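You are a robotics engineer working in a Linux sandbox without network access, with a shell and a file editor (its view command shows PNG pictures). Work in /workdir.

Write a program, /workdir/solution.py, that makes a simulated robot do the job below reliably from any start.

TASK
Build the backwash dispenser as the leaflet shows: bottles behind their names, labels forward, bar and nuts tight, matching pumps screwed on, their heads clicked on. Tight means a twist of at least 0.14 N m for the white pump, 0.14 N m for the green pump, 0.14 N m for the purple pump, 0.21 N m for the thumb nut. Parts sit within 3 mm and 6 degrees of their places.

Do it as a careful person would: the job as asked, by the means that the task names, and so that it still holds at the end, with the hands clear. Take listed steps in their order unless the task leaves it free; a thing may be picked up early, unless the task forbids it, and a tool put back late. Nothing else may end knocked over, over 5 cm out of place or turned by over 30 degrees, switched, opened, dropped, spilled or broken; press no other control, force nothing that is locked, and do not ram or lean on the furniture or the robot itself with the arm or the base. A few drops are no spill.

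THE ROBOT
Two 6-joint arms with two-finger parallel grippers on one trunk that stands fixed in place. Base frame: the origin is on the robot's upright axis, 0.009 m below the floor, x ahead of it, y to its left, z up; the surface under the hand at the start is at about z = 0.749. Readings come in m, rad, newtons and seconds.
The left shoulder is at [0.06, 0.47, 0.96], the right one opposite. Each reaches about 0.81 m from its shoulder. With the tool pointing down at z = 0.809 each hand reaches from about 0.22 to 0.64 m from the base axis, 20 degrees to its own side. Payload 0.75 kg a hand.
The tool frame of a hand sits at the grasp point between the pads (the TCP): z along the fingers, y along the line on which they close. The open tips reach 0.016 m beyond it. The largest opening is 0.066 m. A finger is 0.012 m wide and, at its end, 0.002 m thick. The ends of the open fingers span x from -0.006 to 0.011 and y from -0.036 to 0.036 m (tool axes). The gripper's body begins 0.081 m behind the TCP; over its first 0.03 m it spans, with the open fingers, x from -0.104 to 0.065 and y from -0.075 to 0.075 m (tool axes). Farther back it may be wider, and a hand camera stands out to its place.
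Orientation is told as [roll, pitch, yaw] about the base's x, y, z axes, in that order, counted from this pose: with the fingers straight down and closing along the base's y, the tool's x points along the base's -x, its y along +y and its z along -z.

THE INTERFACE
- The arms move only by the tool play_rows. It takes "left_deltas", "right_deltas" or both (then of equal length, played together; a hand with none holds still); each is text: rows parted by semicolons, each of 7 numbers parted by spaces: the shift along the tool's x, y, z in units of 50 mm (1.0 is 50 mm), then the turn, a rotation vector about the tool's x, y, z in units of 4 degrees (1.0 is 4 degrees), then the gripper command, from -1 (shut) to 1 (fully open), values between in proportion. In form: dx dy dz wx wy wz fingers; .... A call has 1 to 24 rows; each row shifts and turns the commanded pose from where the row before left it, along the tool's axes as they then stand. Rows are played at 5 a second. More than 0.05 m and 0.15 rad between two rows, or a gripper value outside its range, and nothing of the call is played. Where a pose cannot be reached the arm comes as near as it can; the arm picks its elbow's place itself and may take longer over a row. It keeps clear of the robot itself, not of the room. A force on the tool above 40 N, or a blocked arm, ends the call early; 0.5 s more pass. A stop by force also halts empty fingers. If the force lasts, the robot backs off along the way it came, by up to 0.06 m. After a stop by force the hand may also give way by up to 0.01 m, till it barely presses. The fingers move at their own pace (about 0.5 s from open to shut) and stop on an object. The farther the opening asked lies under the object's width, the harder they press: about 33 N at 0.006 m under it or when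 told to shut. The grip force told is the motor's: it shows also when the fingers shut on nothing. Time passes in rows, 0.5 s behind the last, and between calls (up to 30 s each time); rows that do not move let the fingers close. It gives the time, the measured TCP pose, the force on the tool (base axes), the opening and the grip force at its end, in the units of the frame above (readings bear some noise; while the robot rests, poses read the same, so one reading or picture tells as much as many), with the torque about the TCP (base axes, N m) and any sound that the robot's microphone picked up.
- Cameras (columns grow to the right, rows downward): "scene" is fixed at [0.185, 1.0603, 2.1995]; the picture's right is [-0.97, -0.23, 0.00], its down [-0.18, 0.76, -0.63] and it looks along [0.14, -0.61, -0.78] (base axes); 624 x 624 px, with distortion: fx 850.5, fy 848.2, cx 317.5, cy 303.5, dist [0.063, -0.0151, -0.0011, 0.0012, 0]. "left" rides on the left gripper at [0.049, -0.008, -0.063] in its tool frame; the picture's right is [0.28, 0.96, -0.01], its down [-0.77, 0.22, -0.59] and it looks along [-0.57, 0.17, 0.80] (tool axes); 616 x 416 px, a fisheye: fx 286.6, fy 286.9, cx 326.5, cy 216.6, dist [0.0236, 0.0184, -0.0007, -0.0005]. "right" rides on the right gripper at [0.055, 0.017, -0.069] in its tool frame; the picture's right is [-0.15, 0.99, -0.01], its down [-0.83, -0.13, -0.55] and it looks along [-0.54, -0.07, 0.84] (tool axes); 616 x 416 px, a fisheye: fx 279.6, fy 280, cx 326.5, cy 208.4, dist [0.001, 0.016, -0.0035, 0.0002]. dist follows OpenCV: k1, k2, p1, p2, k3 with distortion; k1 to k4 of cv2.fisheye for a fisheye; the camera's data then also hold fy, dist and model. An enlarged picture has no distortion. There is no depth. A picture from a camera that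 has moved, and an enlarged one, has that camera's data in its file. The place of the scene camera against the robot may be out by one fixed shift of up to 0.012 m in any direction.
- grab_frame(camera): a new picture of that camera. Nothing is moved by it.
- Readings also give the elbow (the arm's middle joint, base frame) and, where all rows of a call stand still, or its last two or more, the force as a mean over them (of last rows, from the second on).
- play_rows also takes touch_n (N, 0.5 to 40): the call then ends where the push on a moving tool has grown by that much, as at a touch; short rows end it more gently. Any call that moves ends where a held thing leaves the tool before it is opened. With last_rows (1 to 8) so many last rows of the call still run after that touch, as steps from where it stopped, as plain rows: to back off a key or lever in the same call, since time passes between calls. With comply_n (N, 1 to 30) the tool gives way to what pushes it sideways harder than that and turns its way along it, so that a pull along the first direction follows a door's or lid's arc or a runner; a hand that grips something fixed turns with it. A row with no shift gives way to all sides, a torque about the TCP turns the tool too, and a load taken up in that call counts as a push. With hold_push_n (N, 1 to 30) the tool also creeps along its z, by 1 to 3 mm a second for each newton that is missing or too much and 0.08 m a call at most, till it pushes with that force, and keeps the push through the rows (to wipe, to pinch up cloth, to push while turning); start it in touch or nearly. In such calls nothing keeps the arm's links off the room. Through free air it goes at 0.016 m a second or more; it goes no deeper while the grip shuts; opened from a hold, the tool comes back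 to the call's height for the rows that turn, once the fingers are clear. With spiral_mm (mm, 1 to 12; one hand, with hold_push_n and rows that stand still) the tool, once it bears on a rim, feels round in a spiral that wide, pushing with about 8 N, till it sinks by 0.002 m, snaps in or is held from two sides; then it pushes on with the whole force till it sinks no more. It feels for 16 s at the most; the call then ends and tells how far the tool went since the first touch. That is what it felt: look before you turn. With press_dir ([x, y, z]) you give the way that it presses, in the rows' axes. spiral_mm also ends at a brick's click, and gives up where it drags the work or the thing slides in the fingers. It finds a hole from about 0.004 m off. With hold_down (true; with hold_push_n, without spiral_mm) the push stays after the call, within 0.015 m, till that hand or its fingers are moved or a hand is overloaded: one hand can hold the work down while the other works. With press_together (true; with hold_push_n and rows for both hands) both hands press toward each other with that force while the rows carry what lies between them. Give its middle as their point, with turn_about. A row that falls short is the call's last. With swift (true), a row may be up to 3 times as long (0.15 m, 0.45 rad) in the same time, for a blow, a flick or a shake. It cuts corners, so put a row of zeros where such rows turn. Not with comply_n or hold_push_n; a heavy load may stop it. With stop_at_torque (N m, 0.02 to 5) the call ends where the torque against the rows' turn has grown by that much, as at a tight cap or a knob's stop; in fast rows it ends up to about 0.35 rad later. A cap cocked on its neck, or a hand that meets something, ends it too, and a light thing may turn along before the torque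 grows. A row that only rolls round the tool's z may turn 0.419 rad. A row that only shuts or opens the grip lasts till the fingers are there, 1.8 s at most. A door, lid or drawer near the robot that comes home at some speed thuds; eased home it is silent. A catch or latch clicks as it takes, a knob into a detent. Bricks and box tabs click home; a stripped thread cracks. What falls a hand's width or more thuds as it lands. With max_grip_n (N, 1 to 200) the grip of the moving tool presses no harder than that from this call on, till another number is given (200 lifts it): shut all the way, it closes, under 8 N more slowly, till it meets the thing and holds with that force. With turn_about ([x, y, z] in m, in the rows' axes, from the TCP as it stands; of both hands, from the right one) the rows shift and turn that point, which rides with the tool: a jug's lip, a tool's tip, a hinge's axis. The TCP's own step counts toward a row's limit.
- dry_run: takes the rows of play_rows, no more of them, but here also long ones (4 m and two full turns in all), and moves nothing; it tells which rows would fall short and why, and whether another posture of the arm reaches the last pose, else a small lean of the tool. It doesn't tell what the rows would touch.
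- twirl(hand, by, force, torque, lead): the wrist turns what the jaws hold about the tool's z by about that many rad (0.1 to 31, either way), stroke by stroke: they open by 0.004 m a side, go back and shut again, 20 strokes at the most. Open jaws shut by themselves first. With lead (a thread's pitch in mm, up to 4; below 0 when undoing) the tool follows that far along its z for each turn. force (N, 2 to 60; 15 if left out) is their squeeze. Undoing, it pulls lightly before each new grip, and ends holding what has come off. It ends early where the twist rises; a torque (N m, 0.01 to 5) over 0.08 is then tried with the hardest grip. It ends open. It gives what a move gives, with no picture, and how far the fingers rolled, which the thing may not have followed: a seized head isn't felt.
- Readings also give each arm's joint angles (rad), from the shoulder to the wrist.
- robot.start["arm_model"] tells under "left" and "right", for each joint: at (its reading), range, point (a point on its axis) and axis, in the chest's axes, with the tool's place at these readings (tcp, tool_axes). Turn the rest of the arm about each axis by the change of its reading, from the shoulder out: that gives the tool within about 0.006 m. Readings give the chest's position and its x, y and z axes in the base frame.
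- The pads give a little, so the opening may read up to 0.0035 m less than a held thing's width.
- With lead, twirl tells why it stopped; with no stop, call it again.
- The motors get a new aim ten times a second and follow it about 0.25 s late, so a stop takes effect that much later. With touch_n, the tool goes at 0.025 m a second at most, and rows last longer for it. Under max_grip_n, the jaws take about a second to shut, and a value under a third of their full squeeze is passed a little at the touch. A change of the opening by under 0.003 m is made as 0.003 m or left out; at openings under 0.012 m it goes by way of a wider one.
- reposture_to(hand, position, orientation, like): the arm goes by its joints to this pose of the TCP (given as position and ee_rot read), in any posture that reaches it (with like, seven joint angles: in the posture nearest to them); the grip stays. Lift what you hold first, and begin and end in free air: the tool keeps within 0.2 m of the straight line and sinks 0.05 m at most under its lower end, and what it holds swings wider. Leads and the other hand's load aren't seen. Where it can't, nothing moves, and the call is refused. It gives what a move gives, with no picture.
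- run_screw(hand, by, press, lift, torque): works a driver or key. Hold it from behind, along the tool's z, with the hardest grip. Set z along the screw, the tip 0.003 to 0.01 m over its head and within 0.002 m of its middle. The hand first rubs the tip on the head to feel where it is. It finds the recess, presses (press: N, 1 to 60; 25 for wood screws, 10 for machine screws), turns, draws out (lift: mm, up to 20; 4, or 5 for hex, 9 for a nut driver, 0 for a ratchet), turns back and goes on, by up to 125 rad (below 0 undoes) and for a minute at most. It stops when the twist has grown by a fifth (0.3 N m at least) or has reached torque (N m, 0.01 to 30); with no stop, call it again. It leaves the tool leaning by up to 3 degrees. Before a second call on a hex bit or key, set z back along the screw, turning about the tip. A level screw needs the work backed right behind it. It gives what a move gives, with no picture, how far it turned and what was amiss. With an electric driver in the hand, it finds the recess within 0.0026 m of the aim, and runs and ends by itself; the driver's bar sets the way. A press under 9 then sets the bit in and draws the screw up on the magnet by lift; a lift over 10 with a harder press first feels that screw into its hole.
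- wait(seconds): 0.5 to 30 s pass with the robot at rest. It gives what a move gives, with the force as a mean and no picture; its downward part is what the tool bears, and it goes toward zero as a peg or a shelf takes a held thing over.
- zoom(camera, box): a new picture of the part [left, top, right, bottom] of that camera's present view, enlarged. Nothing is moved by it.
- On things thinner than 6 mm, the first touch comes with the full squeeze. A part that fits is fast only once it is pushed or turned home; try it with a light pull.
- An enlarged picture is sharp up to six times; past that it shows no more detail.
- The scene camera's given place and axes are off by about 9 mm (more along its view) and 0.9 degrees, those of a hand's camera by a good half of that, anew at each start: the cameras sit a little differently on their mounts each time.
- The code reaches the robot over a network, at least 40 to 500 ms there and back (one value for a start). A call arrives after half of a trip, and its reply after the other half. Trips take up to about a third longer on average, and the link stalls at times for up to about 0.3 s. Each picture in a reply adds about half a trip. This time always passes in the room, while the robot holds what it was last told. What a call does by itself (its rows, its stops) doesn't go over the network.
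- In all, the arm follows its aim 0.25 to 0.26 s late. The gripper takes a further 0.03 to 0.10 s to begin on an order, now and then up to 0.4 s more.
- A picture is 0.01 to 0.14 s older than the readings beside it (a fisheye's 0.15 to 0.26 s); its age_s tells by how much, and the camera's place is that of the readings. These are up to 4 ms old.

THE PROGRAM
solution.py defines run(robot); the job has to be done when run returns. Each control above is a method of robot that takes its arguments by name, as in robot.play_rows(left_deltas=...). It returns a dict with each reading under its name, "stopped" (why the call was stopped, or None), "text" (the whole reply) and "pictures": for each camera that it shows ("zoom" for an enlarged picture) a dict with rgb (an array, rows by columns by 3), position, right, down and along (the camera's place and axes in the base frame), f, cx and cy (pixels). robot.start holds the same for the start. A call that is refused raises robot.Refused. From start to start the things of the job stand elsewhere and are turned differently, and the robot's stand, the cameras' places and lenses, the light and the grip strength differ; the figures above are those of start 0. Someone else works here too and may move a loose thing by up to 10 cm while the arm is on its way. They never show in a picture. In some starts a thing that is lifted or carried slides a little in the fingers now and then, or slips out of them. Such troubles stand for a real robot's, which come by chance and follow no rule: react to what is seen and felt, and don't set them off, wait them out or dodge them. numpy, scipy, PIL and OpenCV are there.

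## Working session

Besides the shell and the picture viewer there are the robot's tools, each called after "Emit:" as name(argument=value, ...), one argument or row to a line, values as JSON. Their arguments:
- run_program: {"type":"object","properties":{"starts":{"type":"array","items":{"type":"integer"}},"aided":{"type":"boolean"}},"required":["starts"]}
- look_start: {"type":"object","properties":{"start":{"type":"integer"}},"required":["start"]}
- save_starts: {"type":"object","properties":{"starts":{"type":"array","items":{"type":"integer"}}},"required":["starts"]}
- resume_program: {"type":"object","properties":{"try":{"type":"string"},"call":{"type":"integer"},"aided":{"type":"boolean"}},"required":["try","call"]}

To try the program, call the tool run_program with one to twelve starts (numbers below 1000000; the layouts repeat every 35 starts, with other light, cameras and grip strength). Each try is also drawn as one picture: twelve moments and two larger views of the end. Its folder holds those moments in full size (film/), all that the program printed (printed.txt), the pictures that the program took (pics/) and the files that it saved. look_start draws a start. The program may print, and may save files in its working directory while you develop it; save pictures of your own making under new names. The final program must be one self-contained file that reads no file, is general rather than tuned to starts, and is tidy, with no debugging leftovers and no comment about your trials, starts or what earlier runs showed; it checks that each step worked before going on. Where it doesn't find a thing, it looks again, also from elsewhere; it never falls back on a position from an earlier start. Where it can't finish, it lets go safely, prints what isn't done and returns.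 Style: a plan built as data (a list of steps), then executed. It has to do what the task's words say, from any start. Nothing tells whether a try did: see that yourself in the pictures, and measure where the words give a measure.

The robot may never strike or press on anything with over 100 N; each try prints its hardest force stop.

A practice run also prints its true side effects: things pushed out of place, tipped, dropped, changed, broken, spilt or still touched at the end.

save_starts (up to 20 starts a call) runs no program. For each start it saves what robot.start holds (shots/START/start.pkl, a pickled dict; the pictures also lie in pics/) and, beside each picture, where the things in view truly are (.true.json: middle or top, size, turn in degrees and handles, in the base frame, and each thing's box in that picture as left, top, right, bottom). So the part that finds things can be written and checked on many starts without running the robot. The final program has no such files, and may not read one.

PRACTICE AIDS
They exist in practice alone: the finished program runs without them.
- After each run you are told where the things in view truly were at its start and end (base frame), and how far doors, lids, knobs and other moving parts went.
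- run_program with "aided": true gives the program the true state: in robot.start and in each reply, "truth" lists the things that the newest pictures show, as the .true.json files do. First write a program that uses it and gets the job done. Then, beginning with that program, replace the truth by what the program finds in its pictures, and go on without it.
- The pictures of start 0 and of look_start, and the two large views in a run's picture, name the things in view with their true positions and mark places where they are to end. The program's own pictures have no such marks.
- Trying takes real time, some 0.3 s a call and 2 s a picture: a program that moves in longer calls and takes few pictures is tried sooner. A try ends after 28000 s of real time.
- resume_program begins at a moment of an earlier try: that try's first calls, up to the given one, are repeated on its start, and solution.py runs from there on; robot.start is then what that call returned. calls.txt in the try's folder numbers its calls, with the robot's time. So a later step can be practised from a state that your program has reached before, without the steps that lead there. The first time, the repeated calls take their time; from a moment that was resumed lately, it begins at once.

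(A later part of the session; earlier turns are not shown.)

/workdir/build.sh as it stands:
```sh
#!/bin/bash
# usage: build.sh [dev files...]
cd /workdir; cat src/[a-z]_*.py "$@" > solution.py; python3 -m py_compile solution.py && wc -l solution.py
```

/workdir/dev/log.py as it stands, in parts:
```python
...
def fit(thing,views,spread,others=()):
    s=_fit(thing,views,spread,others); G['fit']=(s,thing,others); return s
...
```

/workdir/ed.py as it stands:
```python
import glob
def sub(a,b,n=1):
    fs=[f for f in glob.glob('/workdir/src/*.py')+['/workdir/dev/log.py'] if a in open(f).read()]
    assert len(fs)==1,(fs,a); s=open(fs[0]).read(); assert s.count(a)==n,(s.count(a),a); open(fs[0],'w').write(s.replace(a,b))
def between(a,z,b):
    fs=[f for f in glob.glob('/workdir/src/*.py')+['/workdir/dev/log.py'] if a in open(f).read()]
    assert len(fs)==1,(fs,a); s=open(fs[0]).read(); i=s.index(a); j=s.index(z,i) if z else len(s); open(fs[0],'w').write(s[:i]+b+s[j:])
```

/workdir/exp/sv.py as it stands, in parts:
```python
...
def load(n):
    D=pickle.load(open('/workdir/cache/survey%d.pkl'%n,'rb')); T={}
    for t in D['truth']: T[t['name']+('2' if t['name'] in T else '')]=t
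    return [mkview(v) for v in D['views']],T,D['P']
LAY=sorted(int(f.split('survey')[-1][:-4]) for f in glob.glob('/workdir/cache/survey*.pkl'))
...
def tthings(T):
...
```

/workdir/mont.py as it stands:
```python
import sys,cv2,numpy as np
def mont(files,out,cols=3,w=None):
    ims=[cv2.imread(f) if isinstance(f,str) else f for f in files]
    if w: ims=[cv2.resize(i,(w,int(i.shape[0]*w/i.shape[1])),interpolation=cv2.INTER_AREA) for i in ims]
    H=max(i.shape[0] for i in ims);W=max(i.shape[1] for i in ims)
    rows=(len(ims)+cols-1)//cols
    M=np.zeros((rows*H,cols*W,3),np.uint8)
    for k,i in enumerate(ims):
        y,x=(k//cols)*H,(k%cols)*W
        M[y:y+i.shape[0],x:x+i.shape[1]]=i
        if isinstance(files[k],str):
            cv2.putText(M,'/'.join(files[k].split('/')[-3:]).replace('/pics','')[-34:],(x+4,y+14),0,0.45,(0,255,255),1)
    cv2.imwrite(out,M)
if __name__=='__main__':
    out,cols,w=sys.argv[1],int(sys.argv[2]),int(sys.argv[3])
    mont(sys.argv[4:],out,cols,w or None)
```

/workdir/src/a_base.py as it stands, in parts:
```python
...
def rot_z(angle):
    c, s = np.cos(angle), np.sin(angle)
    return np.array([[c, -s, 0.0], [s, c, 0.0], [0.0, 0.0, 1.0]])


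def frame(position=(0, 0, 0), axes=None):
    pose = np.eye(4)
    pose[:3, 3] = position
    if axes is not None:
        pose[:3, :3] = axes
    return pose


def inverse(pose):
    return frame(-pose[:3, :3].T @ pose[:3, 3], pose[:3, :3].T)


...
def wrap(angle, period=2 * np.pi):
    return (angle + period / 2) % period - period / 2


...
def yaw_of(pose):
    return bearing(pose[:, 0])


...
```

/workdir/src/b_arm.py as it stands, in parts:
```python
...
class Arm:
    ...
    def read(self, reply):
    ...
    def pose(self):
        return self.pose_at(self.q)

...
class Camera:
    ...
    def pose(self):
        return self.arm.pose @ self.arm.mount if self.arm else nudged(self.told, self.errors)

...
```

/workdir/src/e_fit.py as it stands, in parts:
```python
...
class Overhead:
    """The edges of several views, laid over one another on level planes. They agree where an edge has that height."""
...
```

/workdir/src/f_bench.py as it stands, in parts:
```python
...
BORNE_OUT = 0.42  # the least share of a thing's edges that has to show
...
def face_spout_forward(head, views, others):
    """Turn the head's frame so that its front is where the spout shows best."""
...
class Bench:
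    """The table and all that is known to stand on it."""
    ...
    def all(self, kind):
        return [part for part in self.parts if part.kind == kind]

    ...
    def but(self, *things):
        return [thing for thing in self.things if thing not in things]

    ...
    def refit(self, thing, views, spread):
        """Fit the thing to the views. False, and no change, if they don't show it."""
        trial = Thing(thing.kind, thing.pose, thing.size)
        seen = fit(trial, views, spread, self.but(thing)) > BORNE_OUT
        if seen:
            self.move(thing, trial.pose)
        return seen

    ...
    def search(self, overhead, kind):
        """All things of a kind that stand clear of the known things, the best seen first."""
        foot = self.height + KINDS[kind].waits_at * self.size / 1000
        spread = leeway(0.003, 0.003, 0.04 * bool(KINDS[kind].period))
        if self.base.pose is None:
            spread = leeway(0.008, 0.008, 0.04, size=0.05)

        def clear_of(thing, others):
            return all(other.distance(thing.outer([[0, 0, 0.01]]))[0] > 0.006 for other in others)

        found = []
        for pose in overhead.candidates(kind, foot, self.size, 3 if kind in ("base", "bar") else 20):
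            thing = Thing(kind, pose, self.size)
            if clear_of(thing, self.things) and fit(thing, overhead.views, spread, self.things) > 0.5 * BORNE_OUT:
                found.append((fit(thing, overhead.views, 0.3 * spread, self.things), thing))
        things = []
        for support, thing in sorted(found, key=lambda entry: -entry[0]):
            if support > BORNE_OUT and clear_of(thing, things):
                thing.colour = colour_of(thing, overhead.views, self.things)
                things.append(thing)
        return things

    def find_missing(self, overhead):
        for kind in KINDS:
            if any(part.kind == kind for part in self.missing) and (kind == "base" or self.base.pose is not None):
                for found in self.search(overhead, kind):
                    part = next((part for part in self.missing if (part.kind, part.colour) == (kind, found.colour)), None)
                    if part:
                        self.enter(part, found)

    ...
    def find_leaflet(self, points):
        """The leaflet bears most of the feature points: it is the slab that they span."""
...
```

```bash
cd /workdir && cat > /tmp/e.py <<'EOF'
from ed import *
sub('''        seen = fit(trial, views, spread, self.but(thing)) > BORNE_OUT
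''','''        if thing.kind == "head":
            fit(trial, views, spread, self.but(thing))
            face_spout_forward(trial, views, self.but(thing))
            trial.pose = frame(thing.place, thing.pose[:3, :3] @ rot_z(yaw_of(inverse(thing.pose) @ trial.pose)))
        seen = fit(trial, views, spread, self.but(thing)) > BORNE_OUT
''')
sub('''                found.append((fit(thing, overhead.views, 0.3 * spread''','''                if kind == "head":
                    face_spout_forward(thing, overhead.views, self.things)
                found.append((fit(thing, overhead.views, 0.3 * spread''')
EOF
PYTHONPATH=. python3 /tmp/e.py; cat > exp/t1.py <<'EOF'
exec(open('/workdir/exp/sv.py').read())
for n in LAY[int(sys.argv[1])::2]:
    views,T,P=load(n); views=views[-14:]
    B=Bench(); B.find_leaflet(P); t=time.time(); B.find_missing(Overhead(views)); TT=tthings(T)
    print(n,[str(m) for m in B.missing],'%.0fs'%(time.time()-t),[round(np.degrees(wrap(yaw_of(h.pose)-yaw_of([t for k,t in TT.items() if t.kind=='head' and h.colour in k][0].pose))),1) for h in B.all('head')])
EOF
(python3 exp/t1.py 0 & python3 exp/t1.py 1; wait) 2>&1 | sed 's/np.float64//g'; ./build.sh dev/log.py
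```

```text
1 [] 18s [(-0.7), (0.7), (0.3)]
3 [] 15s [(-1.5), (1.5), (0.9)]
5 [] 18s [(1.6), (0.5), (0.0)]
8 [] 16s [(-0.8), (-0.8), (-0.8)]
10 [] 15s [(-1.0), (2.5), (1.4)]
13 [] 16s [(1.2), (-2.9), (-1.4)]
0 [] 19s [(-3.1), (1.3), (5.4)]
2 [] 22s [(0.3), (1.7), (-1.9)]
4 [] 19s [(0.2), (2.9), (1.0)]
6 [] 11s [(-2.7), (-0.3), (-0.4)]
9 [] 16s [(1.5), (1.6), (0.3)]
12 [] 13s [(0.6), (-1.5), (1.9)]
2154 solution.py
```

Emit:
resume_program(
  try="035_start45",
  call=414,
  aided=true,
)

```text
start 45: the program ran to its end; ended at 2180 s after 954 calls; force stops 0; side effects: none; picture: runs/036_start45/film.png
truly, at the start (base frame, m): dispenser base middle [0.47, -0.015, 0.793], turned -81.0 degrees; white shampoo bottle middle [0.333, 0.335, 0.792], turned -100.0 degrees; green conditioner bottle middle [0.472, 0.227, 0.792], turned -74.0 degrees; purple toner bottle middle [0.564, 0.414, 0.792], turned -113.0 degrees; locking bar middle [0.288, 0.147, 0.749], turned 95.0 degrees; white pump middle [0.522, -0.352, 0.808], turned 58.0 degrees; white pump head middle [0.257, -0.255, 0.744], turned -53.0 degrees; green pump middle [0.561, -0.4, 0.808], turned -20.0 degrees; green pump head middle [0.234, -0.314, 0.744], turned -103.0 degrees; purple pump middle [0.484, -0.305, 0.808], turned 14.0 degrees; purple pump head middle [0.371, -0.447, 0.744], turned -58.0 degrees; thumb nut middle [0.304, -0.088, 0.741], turned -107.0 degrees; thumb nut middle [0.352, -0.239, 0.741], turned -113.0 degrees; bar rest middle [0.29, 0.149, 0.74], turned -102.0 degrees; pump stand middle [0.522, -0.352, 0.783], turned -51.0 degrees; leaflet middle [0.715, -0.054, 0.865], turned -74.0 degrees
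truly, at the end (base frame, m): dispenser base middle [0.378, -0.028, 0.793], turned -97.0 degrees; white shampoo bottle middle [0.387, 0.046, 0.804], turned -97.0 degrees; green conditioner bottle middle [0.378, -0.028, 0.804], turned -97.0 degrees; purple toner bottle middle [0.369, -0.101, 0.804], turned -97.0 degrees; locking bar middle [0.377, -0.028, 0.838], turned 83.0 degrees; white pump middle [0.387, 0.046, 0.825], turned 45.0 degrees; white pump head middle [0.378, 0.04, 0.884], turned -58.0 degrees; green pump middle [0.378, -0.028, 0.824], turned -101.0 degrees; green pump head middle [0.378, -0.038, 0.884], turned -2.0 degrees; purple pump middle [0.369, -0.101, 0.825], turned -100.0 degrees; purple pump head middle [0.374, -0.112, 0.888], turned 29.0 degrees; thumb nut middle [0.361, -0.163, 0.848], turned 132.0 degrees; thumb nut middle [0.395, 0.106, 0.848], turned 127.0 degrees
Stopped: the purple head doesn't sit right. Not done: click the purple head on
```

```bash
cd /workdir && cut -c1-250 runs/036_start45/log.txt | sed -E 's/ +/ /g' | grep -v ' grasp w' | head -190
```

```text
414/661 resume /workdir/cache/ck/45_660.5.pkl
418/663 STEP 7 lay the locking bar on cpu1
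418/663 pick bar left lean 0.2 cost 2.3 r 0.40->0.59 to [378.8 -29.1 832.5] y82.8 t0.0
423/674 fit#1 bar 0.87 [ 0.3 0.3 -0.6 0. 0. 0.7] [288.1 146.6 743.5] y95.1 t0.0 T[288 147 749] y95 t0
435/690 lower m12.0 2.5/20.5 0.6/17.2 1.2/15.9 0.3/14.6 0.9/13.3 0.7/11.6 0.6/10.3 0.4/9.2 0.3/8.2 0.6/4.5 1.4/2.0 0.9/-0.3 F [ 1.7 -1.5 3.8]
439/695 fit#2 bar 0.86 [-0.2 -0.7 -0.3 -0.8 3. -0.2] [286.6 143.7 774.3] y94.9 t0.2 T[286 145 780] y95 t0
441/698 fit#3 base 0.67 [-0.2 0. 0. 0. 0. -5.2] [378.6 -29. 731.6] y-97.5 t0.0 T[379 -29 793] y-98 t0
442/698 fit#4 bar 0.77 [ 0.2 -0. -0.1 -0.2 1.5 -1.7] [258.9 -13.4 901.8] y82.9 t0.4 T[258 -12 908] y83 t0
449/709 fit#5 base 0.68 [-0.1 -0. 0. 0. 0. -2.6] [378.6 -29. 731.6] y-97.6 t0.0 T[379 -29 793] y-98 t0
450/709 fit#6 bar 0.85 [-0.1 0. -0.2 -0.3 3.7 1.4] [376.2 -28.3 881.9] y82.4 t0.5 T[375 -28 888] y82 t0
470/734 lower m27.5 1.4/49.2 1.1/42.2 1.1/38.4 0.4/34.6 0.7/32.4 0.4/30.5 0.9/27.3 0.5/27.1 0.5/27.1 0.6/26.8 0.5/26.0 0.6/25.7 0.4/24.5 1.2/20.8 0.5/18.4 0.0/14.6 0.4/10.5 0.5/6.6 0.6/4.5 0.5/4.6 F [ 7.8 -8.6 12.8]
474/740 fit#7 base 0.80 [ 0.9 0. -0.2 0. 0. 2. ] [379.5 -29. 731.4] y-97.5 t0.0 T[379 -29 793] y-98 t0
475/740 fit#8 bar 0.84 [-0.3 0.1 -5.2 3.9 17.6 -3.7] [378.8 -29.1 831. ] y82.5 t0.4 T[378 -28 838] y82 t0
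475/740 seated bar True [-0.7 -0.1 -1.4 -3.1 6.1 1.3]
475/740 STEP 8 screw thumb nut 1 tight cpu2
475/740 pick nut right lean 0.0 cost 0.1 r 0.33->0.43 to [ 361.2 -163.1 838.3] y-45.0 t0.0
480/755 fit#9 nut 0.84 [ 0.2 -0.3 0.1 0. 0. -0. ] [ 320.9 -274.3 732.8] y-22.7 t0.0 T[ 320 -273 741] y-129 t0
493/772 lower m12.0 1.0/21.4 0.3/17.5 1.1/16.6 1.2/14.5 1.2/15.4 1.0/13.5 1.1/12.1 0.3/10.9 0.7/9.4 1.1/8.9 0.4/6.2 0.8/3.1 1.3/0.2 F [2.6 1.4 3.7]
497/777 fit#10 nut 0.93 [ 0.2 -0.1 -0.6 0.4 3.4 -1.5] [ 319.7 -275.8 762.3] y-23.0 t0.3 T[ 319 -275 771] y-128 t0
499/780 fit#11 stud 0.90 [ 0.4 -0.8 0.4 0. 0. 0. ] [ 361.6 -163.8 838.7] y82.5 t0.0 
500/780 fit#12 nut 0.89 [ 0.3 -0.1 -0.1 -1.8 -0.2 -1. ] [ 370.6 -202.2 889.6] y-45.1 t0.7 T[ 370 -201 898] y-150 t1
504/786 fit#13 stud 0.84 [-0.1 -0. 0.1 0. 0. 0. ] [ 361.5 -163.9 838.9] y82.5 t0.0 
505/786 fit#14 nut 0.89 [ 0. -0.1 -0.1 -1.8 -1.4 -0.1] [ 361.7 -163.7 877.2] y-45.2 t0.2 T[ 361 -163 886] y-150 t0
515/798 lower m6.9 0.3/24.0 1.0/18.7 1.1/13.6 0.8/11.3 0.3/9.1 0.1/8.6 0.3/6.3 0.1/5.3 0.3/3.8 0.5/2.4 F [ 0.8 0.7 10.3]
519/803 fit#15 stud 0.00 NO [0. 0. 0. 0. 0. 0.] [ 361.5 -163.9 838.9] y82.5 t0.0 
520/803 fit#16 nut 0.84 [ -0.6 -0.1 0.1 -12. -0.5 -0.1] [ 361.3 -164.1 846.3] y-45.7 t0.9 T[ 361 -163 855] y-151 t0
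520/803 seated nut True [ -0.2 -0.3 7.4 -13.8 -6.1 -0. ]
524/814 fit#17 stud 0.00 NO [0. 0. 0. 0. 0. 0.] [ 361.5 -163.9 838.9] y82.5 t0.0 
525/814 fit#18 nut 0.87 [ 0.7 1. 0.5 -1.9 3.6 -0.1] [ 362. -163.1 846.8] y-45.7 t0.9 T[ 361 -163 855] y-151 t0
525/814 seated nut True [ 0.5 0.7 7.9 -15.7 -2.5 -0.1]
539/832 lower m12.0 1.7/26.3 0.9/21.6 2.5/19.8 0.3/17.1 0.8/15.2 1.7/13.7 0.5/12.7 2.4/9.5 0.4/10.9 0.8/9.6 1.3/7.9 0.5/4.6 1.6/2.6 1.0/-1.4 F [1.5 2. 3.3]
541/839 roll 4.79 M0.03 [ 361.7 -164.1 857.8]
548/856 roll 4.79 M0.01 [ 360.8 -163.5 857. ]
553/870 roll 4.79 M0.03 [ 360.4 -162.1 858.4]
560/885 roll 4.79 M0.02 [ 360.6 -163.2 856.9]
568/901 roll 4.79 M0.10 [ 361. -163.4 856.8]
573/916 roll 4.78 M0.02 [ 361.4 -161.8 857.3]
579/931 roll 4.79 M0.03 [ 361.9 -163.1 857.5]
587/948 roll 4.79 M0.02 [ 361.9 -162.2 859.1]
594/964 roll 4.79 M0.07 [ 361.9 -163.1 857.7]
602/980 !! stopped in row 11 (right hand): the torque grew by the amount asked; the commanded pose is now the measured one
602/980 roll 2.50 M-0.42 [ 362.2 -163.9 858.1]
608/987 twist 0.05 0.16 0.22 0.27 0.35 0.34
612/992 fit#19 stud 0.00 NO [0. 0. 0. 0. 0. 0.] [ 361.5 -163.9 838.9] y82.5 t0.0 
613/992 fit#20 nut 0.81 [-0.9 -1.6 -6.7 3.7 2.1 -0.1] [ 361.1 -164.7 840. ] y-45.7 t0.7 T[ 361 -163 848] y131 t0
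613/992 seated nut True [ -0.4 -0.8 1.2 -12. -0.4 -0. ]
613/992 STEP 9 screw thumb nut 2 tight cpu3
613/992 pick nut right lean 0.6 cost 2.1 r 0.37->0.67 to [396.6 105.2 838.3] y-37.5 t0.0
618/1003 fit#21 nut 0.82 [ 1.1 0.3 -0.4 0. 0. -0. ] [ 372.2 -273.6 732.1] y-7.9 t0.0 T[ 370 -273 741] y-120 t0
629/1017 lower m12.0 1.3/21.4 0.5/18.0 0.2/15.6 0.4/14.4 0.5/13.2 0.7/10.6 0.5/9.2 0.5/8.2 0.4/4.8 1.1/2.2 0.7/-0.2 F [ 0.9 -0.3 6.4]
633/1021 fit#22 nut 0.77 [ 0.1 0.7 0.4 12.5 -5.7 6.5] [ 369.9 -273.8 763.7] y-7.6 t0.8 T[ 367 -275 773] y-120 t0
636/1028 fit#23 stud 0.89 [0.5 0.3 0.5 0. 0. 0. ] [397.1 105.5 838.8] y82.5 t0.0 
637/1028 fit#24 nut 0.80 [ 0.6 -0. -0.6 -6.7 4.6 -1.6] [468.7 58.5 891.4] y-37.7 t1.5 T[468 58 900] y-157 t2
642/1036 fit#25 stud 0.81 [ 0.1 -0.6 0.2 0. 0. 0. ] [397.2 105. 839. ] y82.5 t0.0 
643/1036 fit#26 nut 0.78 [ 0.1 0.2 -0. 1.1 -0.4 -0.2] [395.6 106.6 880.2] y-37.7 t0.1 T[395 107 889] y-157 t0
657/1055 lower m6.9 0.1/25.5 1.3/18.9 0.8/14.4 0.3/12.2 0.7/11.1 1.1/7.8 1.6/8.4 1.3/8.8 1.2/8.8 1.8/6.6 0.9/6.7 0.4/4.4 0.5/3.8 0.4/1.6 F [ 1.6 3.1 10.5]
661/1060 fit#27 stud 0.00 NO [0. 0. 0. 0. 0. 0.] [397.2 105. 839. ] y82.5 t0.0 
662/1060 fit#28 nut 0.82 [-0.7 -0.1 0.5 -1.5 -3.4 -0. ] [396.8 105.1 846. ] y-37.8 t0.4 T[396 105 855] y-160 t0
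662/1060 seated nut True [-0.3 0.1 7. 2.1 -6.4 0. ]
668/1078 fit#29 stud 0.00 NO [0. 0. 0. 0. 0. 0.] [397.2 105. 839. ] y82.5 t0.0 
669/1078 fit#30 nut 0.89 [-0. -0.8 0.4 -7.9 13.6 -0.1] [396.8 104.2 846.4] y-37.8 t0.5 T[396 105 855] y-160 t0
669/1078 seated nut True [-0.4 -0.7 7.4 -5.7 7.2 0. ]
682/1096 lower m12.0 1.2/22.2 2.6/22.2 0.3/17.6 0.5/15.6 0.3/14.1 0.8/13.6 1.2/13.1 0.7/12.1 1.3/9.1 0.8/7.9 0.3/5.5 0.7/2.5 0.4/-0.6 F [ 2.6 -3. 3.5]
684/1104 roll 4.78 M0.11 [396.5 105. 858.8]
689/1116 roll 4.79 M0.02 [396.8 104.8 858.7]
696/1131 roll 4.79 M0.02 [396.7 105.5 859.2]
700/1141 roll 4.79 M0.07 [397.2 105.2 860. ]
707/1156 roll 4.78 M0.05 [396.7 105. 857.5]
713/1170 roll 4.79 M0.02 [396.5 105.5 858.2]
721/1185 roll 4.79 M0.08 [397.2 105.3 858.2]
727/1199 roll 4.79 M0.08 [398.1 105.4 859.3]
734/1214 roll 4.79 M0.03 [396.8 105.7 858.6]
739/1225 !! stopped in row 10 (left hand): the torque grew by the amount asked; the commanded pose is now the measured one
739/1225 roll 2.44 M-0.18 [395.9 105.5 856.8]
747/1233 twist 0.22 0.29 0.28 0.3 0.39 0.3 0.39 0.41
751/1238 fit#31 stud 0.00 NO [0. 0. 0. 0. 0. 0.] [397.2 105. 839. ] y82.5 t0.0 
752/1238 fit#32 nut 0.82 [-1.7 1.6 -5.9 6. 5.5 -0.2] [395.1 105.8 840.5] y-37.8 t0.7 T[396 106 848] y126 t0
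752/1238 seated nut True [-2.1 0.9 1.5 0.2 12.7 0. ]
752/1238 STEP 10 screw the white pump tight cpu5
752/1238 pick white pump right lean 0.5 cost 1.1 r 0.48->0.61 to [389. 43.5 847.3] y120.7 t0.6
757/1253 fit#33 white pump 0.67 [-0.3 0.4 0.4 0. 0. -0. ] [ 523.4 -351.9 831.1] y-0.0 t0.0 T[ 522 -352 808] y58 t0
769/1268 lower m12.0 1.8/20.5 0.5/17.9 0.7/16.7 0.6/15.0 0.5/13.1 0.5/13.2 0.5/11.2 0.4/10.4 0.5/8.8 0.4/5.8 0.5/2.9 1.9/-0.6 F [-8.1 -5.3 0.4]
775/1276 fit#34 white pump 0.63 [-0.7 0.1 -0.5 20.8 9.8 -2.4] [ 524.3 -349.5 930. ] y-0.0 t1.2 T[ 524 -351 907] y57 t0
779/1286 fit#35 white bottle 0.75 [-1. -1.1 0.4 -0. -0. 5.3] [388.8 41.7 744.8] y-96.5 t0.6 T[388 44 804] y-97 t0
780/1286 fit#36 white pump 0.78 [ 0. 0. -0.2 11.2 -7.5 1.5] [388.9 -36.3 969.7] y121.1 t1.0 T[389 -35 947] y179 t1
787/1298 fit#37 white bottle 0.67 [-0. 0.1 0.2 -0. -0. 2.9] [388.8 41.8 745. ] y-96.3 t0.6 T[388 44 804] y-97 t0
788/1298 fit#38 white pump 0.73 [ -0.2 -0.1 -0.4 -8.2 16.6 -14.2] [387.2 43.1 888.4] y120.2 t1.0 T[387 44 865] y176 t1
800/1314 lower m4.9 0.9/22.7 0.4/16.8 0.3/13.1 0.4/9.9 0.8/6.7 1.4/7.9 2.0/10.2 0.5/7.0 1.4/4.6 0.5/4.7 0.4/3.0 0.9/0.3 F [1.3 2.9 2.7]
804/1319 fit#39 white bottle 0.55 [-0.1 0.7 -1.1 -0. 0. 0.4] [388.7 42.4 743.9] y-96.3 t0.6 T[388 45 804] y-96 t0
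805/1319 fit#40 white pump 0.79 [-0. 1.8 -1.6 3.8 5.9 -0.1] [387.7 43.4 854.4] y120.8 t0.4 T[388 45 831] y176 t0
805/1319 seated white pump True [-0.2 0.3 7.5 2.6 13.5 -0.1]
814/1343 fit#41 white bottle 0.73 [ 0.2 -0.2 0.2 -0. -0. 1.8] [389. 42.3 744.1] y-96.2 t0.6 T[388 45 804] y-96 t0
815/1343 fit#42 white pump 0.74 [ 0.4 0.2 -0.3 2.4 -7.3 0. ] [388.3 43.4 854.4] y120.9 t0.1 T[388 45 831] y176 t0
815/1343 seated white pump True [ 0.2 0.5 7.3 4.9 6.2 -0. ]
825/1356 lower m12.0 2.7/16.7 1.4/13.5 0.4/13.3 0.6/12.9 0.5/11.6 0.8/11.0 0.2/10.2 1.1/6.3 0.1/4.1 0.8/-0.0 F [ 1.8 -2.2 3.3]
827/1362 roll 4.79 M0.02 [388.2 44.5 866. ]
834/1377 roll 4.79 M0.04 [391.6 43. 865.9]
840/1390 roll 4.79 M0.10 [390.1 43.1 865.3]
847/1402 !! stopped in row 4 (left hand): the torque grew by the amount asked; the commanded pose is now the measured one
847/1402 roll 0.60 M-0.27 [389.3 43.9 866.2]
854/1409 twist -0.02 0.0 0.1 0.26 0.23 0.3 0.3
858/1414 fit#43 white bottle 0.76 [-1.3 0.8 -0.3 0. 0. -1. ] [387.7 43. 743.8] y-96.3 t0.6 T[387 45 804] y-97 t0
859/1414 fit#44 white pump 0.74 [ 0.2 0.3 -7.2 -1.8 3.8 -0. ] [387.2 44.5 846.9] y120.9 t0.2 T[387 45 825] y45 t0
859/1414 seated white pump True [ 0.3 0.8 0.1 3.1 10. -0. ]
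859/1414 STEP 11 screw the green pump tight cpu6
859/1414 pick green pump right lean 0.2 cost 0.5 r 0.51->0.54 to [380.4 -30.1 846.1] y44.9 t0.6
865/1431 fit#45 green pump 0.71 [ 0.2 -0.4 0.1 0. 0. -0. ] [ 562.1 -399.8 830.7] y-0.0 t0.0 T[ 561 -400 808] y-20 t0
877/1446 lower m12.0 0.3/23.9 0.9/18.2 0.6/15.6 0.2/15.6 0.7/13.5 0.8/11.0 1.1/10.8 1.1/10.2 0.5/8.5 0.3/5.8 0.6/1.6 0.8/-0.3 F [1.9 0.2 3.6]
883/1455 fit#46 green pump 0.72 [ 0.2 -0.6 -0.2 -5. 23.9 2.9] [ 562.3 -402.2 929.4] y-0.1 t1.3 T[ 561 -402 907] y-20 t0
885/1459 fit#47 green bottle 0.83 [-2.4 -0.1 1.8 -0. 0. 4.4] [378.2 -31.3 745. ] y-97.3 t0.6 T[378 -29 804] y-97 t0
886/1459 fit#48 green pump 0.76 [-0.1 0.2 -0.1 2.9 0.1 -2.9] [394.6 -80.3 967.7] y44.7 t1.8 T[395 -80 946] y32 t2
892/1470 fit#49 green bottle 0.75 [-0.1 0.2 -0.6 -0. 0. 5.6] [378.2 -31.1 744.4] y-97.0 t0.6 T[378 -29 804] y-97 t0
893/1470 fit#50 green pump 0.73 [-0.1 0. -0. 1.7 0.1 -1.7] [379.3 -32.3 885.1] y45.2 t0.8 T[379 -31 863] y32 t1
908/1489 lower m4.9 2.6/21.4 0.5/16.5 0.2/12.4 0.2/10.0 0.7/8.4 1.5/7.9 1.1/7.9 0.4/7.7 0.9/6.4 1.7/4.5 0.6/4.7 0.5/2.1 0.8/1.0 0.4/0.6 0.5/0.3 F [-0.9 0.7 3.3]
912/1494 fit#51 green bottle 0.63 [-0.1 0.7 -0.8 -0. 0. 0.6] [378.1 -30.4 743.6] y-97.0 t0.6 T[378 -29 804] y-97 t0
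913/1494 fit#52 green pump 0.73 [ 0.1 -0.2 -1.6 -1.8 9.4 -0.2] [378. -29.7 853.8] y45.5 t0.9 T[378 -29 831] y33 t0
913/1494 seated green pump True [ 0.1 -0.4 7.2 -1.5 12.7 -0.1]
917/1504 fit#53 green bottle 0.53 [-0.2 1.5 1.7 -0. 0. 1.4] [377.9 -28.9 745.3] y-96.9 t0.6 T[378 -29 804] y-97 t0
918/1504 fit#54 green pump 0.71 [ 0.7 -0.3 -0.4 13.4 -12.3 0. ] [378.4 -28.5 855.1] y45.6 t0.1 T[378 -29 831] y33 t0
918/1504 seated green pump True [ 0.8 -0.7 6.9 11.9 0.4 -0. ]
930/1518 lower m12.0 2.5/22.5 0.6/18.9 0.5/17.0 0.4/14.9 0.8/15.0 0.1/13.1 0.1/11.6 0.1/10.8 0.5/9.7 0.3/6.9 0.9/3.1 1.1/-1.4 F [2. 2.3 2.8]
932/1524 roll 4.79 M0.04 [377.9 -28.2 866.1]
940/1540 roll 4.79 M0.02 [378.4 -26. 867.5]
946/1554 roll 4.79 M0.08 [378.8 -28.9 866.6]
953/1566 !! stopped in row 3 (right hand): the torque grew by the amount asked; the commanded pose is now the measured one
953/1566 roll 0.41 M-0.30 [379.3 -27.3 868.3]
960/1574 twist 0.04 0.04 0.11 0.32 0.25 0.33 0.38
964/1578 fit#55 green bottle 0.58 [ 0.6 0. 0.3 0. -0. -0.3] [378.5 -28.8 745.6] y-96.9 t0.6 T[378 -28 804] y-99 t0
965/1578 fit#56 green pump 0.70 [-0.2 0.1 -8.1 -3.7 -5.8 -0. ] [378.9 -28.3 847.3] y45.6 t0.5 T[378 -28 824] y-102 t0
965/1578 seated green pump True [ 0.6 -0.6 -1.3 8.2 -5.3 0. ]
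965/1578 STEP 12 screw the purple pump tight cpu7
965/1578 pick purple pump right lean 0.0 cost 0.1 r 0.46->0.48 to [ 369.8 -102.9 846.1] y29.5 t0.5
970/1591 fit#57 purple pump 0.71 [ 0.2 -0.3 -0.1 0. 0. -0. ] [ 485.6 -305.2 830.8] y-0.0 t0.0 T[ 484 -305 808] y14 t0
982/1606 lower m12.0 0.7/20.4 0.7/18.1 0.7/16.3 0.7/14.5 0.6/12.8 1.4/12.0 0.3/11.4 1.5/10.3 0.5/8.4 0.5/6.5 0.5/2.8 0.9/-0.1 F [1.1 1.1 2.4]
988/1615 fit#58 purple pump 0.72 [ 0.3 -0.2 -0.7 -2. 16.1 -0.5] [ 484.8 -304.9 929.5] y0.1 t0.8 T[ 484 -305 908] y14 t0
992/1623 fit#59 purple bottle 0.78 [-0.9 -0.1 1.6 0. -0. 0. ] [ 369.2 -103.8 744.8] y-98.0 t0.5 T[ 369 -102 804] y-97 t0
993/1623 fit#60 purple pump 0.70 [ 0.1 -0.1 -0.3 -0.7 2.3 -0.3] [338.2 -78.9 967.9] y29.3 t0.9 T[338 -78 946] y44 t1
999/1632 fit#61 purple bottle 0.74 [ 0. -0. 0.1 -0. 0. 1.4] [ 369.3 -103.8 744.9] y-98.0 t0.5 T[ 369 -102 804] y-97 t0
1000/1632 fit#62 purple pump 0.73 [-0.1 0.1 -0.1 3. 1.8 -0.8] [ 367.8 -103.2 889.3] y29.1 t0.6 T[ 367 -103 867] y43 t1
1012/1647 lower m4.9 0.1/21.5 1.1/15.7 0.6/10.9 0.3/9.7 1.3/7.5 1.1/6.1 0.4/5.9 0.1/6.0 0.9/4.7 0.2/3.0 0.4/2.0 0.3/-0.2 F [1.7 0.6 3.4]
1016/1652 fit#63 purple bottle 0.74 [-0.3 0.3 -0. -0. 0. 1.1] [ 369. -103.5 744.8] y-97.9 t0.5 T[ 368 -102 804] y-97 t0
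1017/1652 fit#64 purple pump 0.71 [-0.5 1.2 -1.5 6.9 19. -0.2] [ 368.7 -102.1 853.9] y29.6 t0.7 T[ 368 -102 831] y31 t0
1017/1652 seated purple pump True [ 0.1 0.7 6.2 6.3 15.4 -0.1]
1020/1660 fit#65 purple bottle 0.65 [ 0.3 1.6 0.1 -0. 0. 0.7] [ 369.3 -101.8 744.9] y-97.9 t0.5 T[ 368 -102 804] y-97 t0
1021/1660 fit#66 purple pump 0.75 [ 0.2 -1.3 0.5 -1.6 -17.6 0.1] [ 369.3 -101.7 854.6] y29.7 t0.4 T[ 368 -102 831] y31 t0
1021/1660 seated purple pump True [ 0.3 -0.6 6.7 4.7 -2.3 -0. ]
1033/1676 lower m12.0 1.2/24.0 0.9/19.3 0.7/16.7 0.5/14.8 0.5/12.7 0.5/11.1 1.0/9.4 0.3/8.4 0.1/6.4 0.6/3.7 0.4/0.7 0.3/-0.8 F [0.5 0.8 3.4]
1035/1681 roll 4.79 M0.02 [ 369.2 -101.4 866.1]
1042/1696 roll 4.80 M0.00 [ 367.3 -100.8 866.1]
1050/1712 roll 4.79 M0.09 [ 368.7 -101.3 866.4]
1058/1725 !! stopped in row 3 (right hand): the torque grew by the amount asked; the commanded pose is now the measured one
1058/1725 roll 0.39 M-0.31 [ 369.8 -100.9 868.1]
1063/1730 twist 0.05 0.04 0.06 0.34 0.3
1067/1735 fit#67 purple bottle 0.75 [ 0.4 0.1 -1.4 0. 0. 0.1] [ 369.7 -101.7 743.6] y-97.8 t0.5 T[ 369 -101 804] y-99 t0
1068/1735 fit#68 purple pump 0.72 [ 0.2 0.4 -6.1 -2.5 -12.6 0.1] [ 369.8 -101.3 847.1] y29.7 t1.1 T[ 369 -101 825] y-102 t0
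1068/1735 seated purple pump True [ 0.5 -0.3 0.6 2.2 -14.8 -0. ]
1068/1735 STEP 13 click the white head on cpu9
1068/1735 pick white head right lean 0.1 cost 2.3 r 0.30->0.35 to [ 345. -275. 732.6] y0.0 t0.0
1073/1746 fit#69 white head 0.73 [-0.1 0.5 -1. 0. 0. 7.2] [ 267. -249. 731.3] y-53.1 t0.0 T[ 257 -255 744] y-53 t0
1085/1762 lower m12.0 0.7/21.4 0.8/18.3 1.3/15.3 0.9/14.7 0.4/13.9 1.1/12.7 1.3/10.2 1.0/9.0 0.1/6.6 0.3/4.1 1.0/1.2 0.8/-0.4 F [1.9 2. 3.7]
1089/1767 fit#70 white head 0.67 [ 0.2 0.5 0.4 17. 39.1 1137.6] [ 266. -251.5 759.5] y11.9 t2.3 T[ 256 -257 772] y-53 t0
1093/1774 fit#71 white head 0.71 [ -0.3 -0.1 -0.4 -4.1 19.5 -405.3] [ 341.9 -273.1 771.7] y-23.1 t1.2 T[ 331 -277 784] y-65 t2
1101/1785 lower m0.0 0.5/22.0 0.5/13.4 0.3/9.2 0.3/6.9 0.9/3.7 0.4/1.5 1.5/0.5 2.0/0.3 F [3.6 2.5 7.6]
1105/1790 fit#72 white head 0.75 [ -0.6 0.3 -1.2 0. 0. -723.7] [ 346.2 -273.8 731.3] y-41.6 t0.0 T[ 338 -282 744] y-42 t0
1105/1790 pick white head right lean 0.6 cost 2.0 r 0.35->0.61 to [387.2 44.5 871.7] y-97.5 t0.0
1110/1802 fit#73 white head 0.79 [ 1. 0.2 0.4 0. 0. 12. ] [ 347.2 -273.6 731.8] y-40.9 t0.0 T[ 338 -282 744] y-42 t0
1122/1819 lower m12.0 1.8/22.2 0.6/18.7 0.9/16.6 0.6/15.7 1.0/13.6 0.7/12.1 0.3/10.3 1.0/10.5 1.6/7.9 1.0/5.1 0.3/2.2 0.7/-0.4 F [-4.3 -2.6 4. ]
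1126/1823 fit#74 white head 0.83 [ -0.1 -1.8 0.7 -2.8 -21.5 -1578.6] [ 347.9 -278. 762.7] y-131.7 t1.1 T[ 339 -284 774] y-42 t0
1129/1830 fit#75 white pump 0.75 [0.2 0.2 0.9 0. 0. 0. ] [387.4 44.7 847.8] y-97.5 t0.0 T[387 45 825] y45 t0
1130/1830 fit#76 white head 0.77 [ 0.3 -0.2 0.1 -11.1 3.7 846.8] [356.2 22.7 922.9] y-49.2 t0.8 T[353 14 934] y-8 t1
1134/1836 fit#77 white pump 0.71 [-0.1 -0. -0.3 0. 0. -0. ] [387.3 44.7 847.6] y-97.5 t0.0 T[387 45 825] y45 t0
1135/1836 fit#78 white head 0.82 [ 0.1 0.1 -0.2 -10.6 -18.6 2212.6] [390.4 44.2 912.4] y28.7 t0.7 T[381 40 924] y-57 t2
1152/1859 lower m4.9 3.2/36.6 1.4/29.4 0.6/21.2 0.4/16.5 0.9/12.1 1.1/8.2 1.3/9.1 0.8/8.0 0.7/6.4 0.4/6.6 0.7/5.9 0.6/5.8 0.6/5.8 0.3/5.8 1.0/5.8 1.2/5.9 0.7/5.8 1.1/5.8 F [6.8 7.1 6.9]
1154/1860 fit#79 white head 0.81 [ 0.4 1.2 0.1 35.4 1.3 -2181.4] [384.2 43.4 884.6] y-96.2 t1.6 T[375 39 897] y-57 t1
1174/1886 lower m4.9 2.0/23.7 1.3/18.1 0.3/16.7 0.7/11.2 1.2/9.3 1.1/9.2 0.9/8.8 0.9/10.1 0.9/7.2 0.7/6.0 0.8/5.7 0.6/5.4 0.3/4.9 0.5/4.1 0.1/3.6 0.5/3.5 1.4/2.8 1.4/2.7 0.7/2.7 0.6/2.7 F [6.9 8.4 9.3]
1178/1891 fit#80 white pump 0.65 [-0.5 -0.3 -0.1 0. 0. 0. ] [386.7 44.5 847.5] y-97.5 t0.0 T[387 45 825] y44 t0
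1179/1891 fit#81 white head 0.77 [ -0.1 0.5 -0.6 -6.7 -0.5 716.1] [387.1 44.9 877.9] y-57.4 t0.7 T[378 40 890] y-59 t1
1179/1891 seated white head True [ 0.4 0.4 5.6 11.7 0.2 700.2]
1184/1908 fit#82 white pump 0.77 [-0.4 0.7 0.6 0. 0. 0. ] [386.3 45.2 848.1] y-97.5 t0.0 T[387 45 825] y44 t0
1185/1908 fit#83 white head 0.70 [ -0.2 -0.7 -1.2 -5. -1.7 -20. ] [386.5 44.9 877.4] y-58.6 t0.4 T[378 40 890] y-59 t1
1185/1908 seated white head True [ 0.2 -0.3 4.5 6.4 0.3 680.2]
1191/1916 lower m0.0 6.4/9.8 3.7/8.1 1.0/4.1 0.2/2.1 0.9/1.4 0.4/0.3 F [ 7.4 -8.5 8. ]
1198/1926 !! heard: snap
1208/1939 fit#84 white pump 0.71 [0. 0.1 0.1 0. 0. 0. ] [386.3 45.3 848.2] y-97.5 t0.0 T[387 46 825] y45 t0
1209/1939 fit#85 white head 0.76 [ 0.2 -0.2 -5.9 -7.7 -1.5 5.6] [386.8 44.8 871.6] y-58.2 t0.1 T[378 40 884] y-58 t0
1209/1939 seated white head True [ 0.5 -0.5 -1.4 -1.5 1.5 685.8]
1209/1939 STEP 14 click the green head on cpu14
1209/1939 pick green head right lean 0.1 cost 1.5 r 0.24->0.54 to [378.9 -28.3 872.1] y-97.5 t0.0
1215/1957 fit#86 green head 0.76 [ 0.5 -0.2 -1.5 0. 0. -30.7] [ 246.3 -317.1 731.3] y-103.3 t0.0 T[ 234 -314 744] y-103 t0
1226/1973 lower m12.0 0.8/21.5 0.4/18.9 0.5/15.5 0.6/14.4 0.4/12.4 1.7/11.0 1.9/9.8 0.6/7.7 0.2/5.2 2.0/1.7 0.6/-1.6 F [2. 1.4 5.1]
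```

```bash
cd /workdir && cut -c1-200 runs/036_start45/log.txt | sed -E 's/ +/ /g' | tail -n +232 | grep -E 'lower m4|!!|seated|J |EXC'; cd runs/036_start45; python3 ../../mont.py /tmp/m.jpg 4 380 f070.jpg f074.jpg f078.jpg f079.jpg f081.jpg f085.jpg f087.jpg f091.jpg
```

```text
1260/2023 lower m4.9 1.9/26.8 1.3/23.0 0.9/18.9 1.0/10.8 1.1/10.6 0.7/10.6 1.5/10.7 1.0/8.3 1.9/5.7 0.8/7.4 0.5/7.1 0.3/5.1 0.1/4.1 0.5/3.9 0.2/3.8 0.3/3.5 0.6/3.2 0.7/3.2 0.5/3.2 F [ 8.5 12.1 6.6]
1279/2048 lower m4.9 0.9/21.5 0.4/17.5 0.5/13.0 1.7/7.3 1.5/9.4 1.1/8.6 0.6/7.9 0.8/7.8 0.7/6.8 1.5/7.1 1.1/7.4 0.5/5.6 0.9/3.4 0.7/3.3 0.7/3.4 0.7/3.1 0.6/2.9 F [ 8. 10.5 10.7]
1284/2053 seated green head True [ -0.1 -0.5 4.8 -2.3 3.7 1679.1]
1287/2060 seated green head True [ 0.3 0.3 4.8 -0.8 7.5 1673. ]
1304/2082 !! heard: snap
1313/2093 seated green head True [ 0.3 0.4 -1. -3.9 7.1 1662.9]
1358/2162 lower m4.9 1.2/21.2 1.6/17.5 1.1/11.8 0.8/9.5 1.4/7.6 0.8/7.1 0.3/7.0 1.3/6.1 0.5/4.2 0.1/3.9 0.1/2.0 0.5/1.4 0.8/0.3 F [ 5.7 4.7 10.4]
1363/2168 seated purple head True [ 0.2 -0.7 3.7 15.8 -40.4 2198.5]
1366/2172 seated purple head False [ 0.6 -0.2 3.4 15.7 -75.2 2196.7]
1366/2172 EXC Setback the purple head doesn't sit right
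1368/2179 J locking bar [ 0.1 -1. 0.1] -180 0
1368/2179 J white shampoo bottle [-76. -0.1 0.5] 0 0
1368/2179 J green conditioner bottle [ 0. -0. 0.5] 0 0
1368/2179 J purple toner bottle [75. -0. 0.5] 0 0
1368/2179 J white pump head [-68.8 -8.5 0.5] 39 0
1368/2179 J green pump head [10.1 1.2 0.5] 95 0
1368/2179 J purple pump head [85.5 6.4 6.6] 126 6
1368/2179 J thumb nut [138.8 -0.4 0.7] -131 0
1368/2179 J thumb nut [-137.7 0.6 0.7] -136 0
1368/2179 J white pump [-76. -0.1 0.7] 142 0
1368/2179 J green pump [ 0. -0. 0.7] -4 0
1368/2179 J purple pump [75. -0. 0.7] -3 0
```

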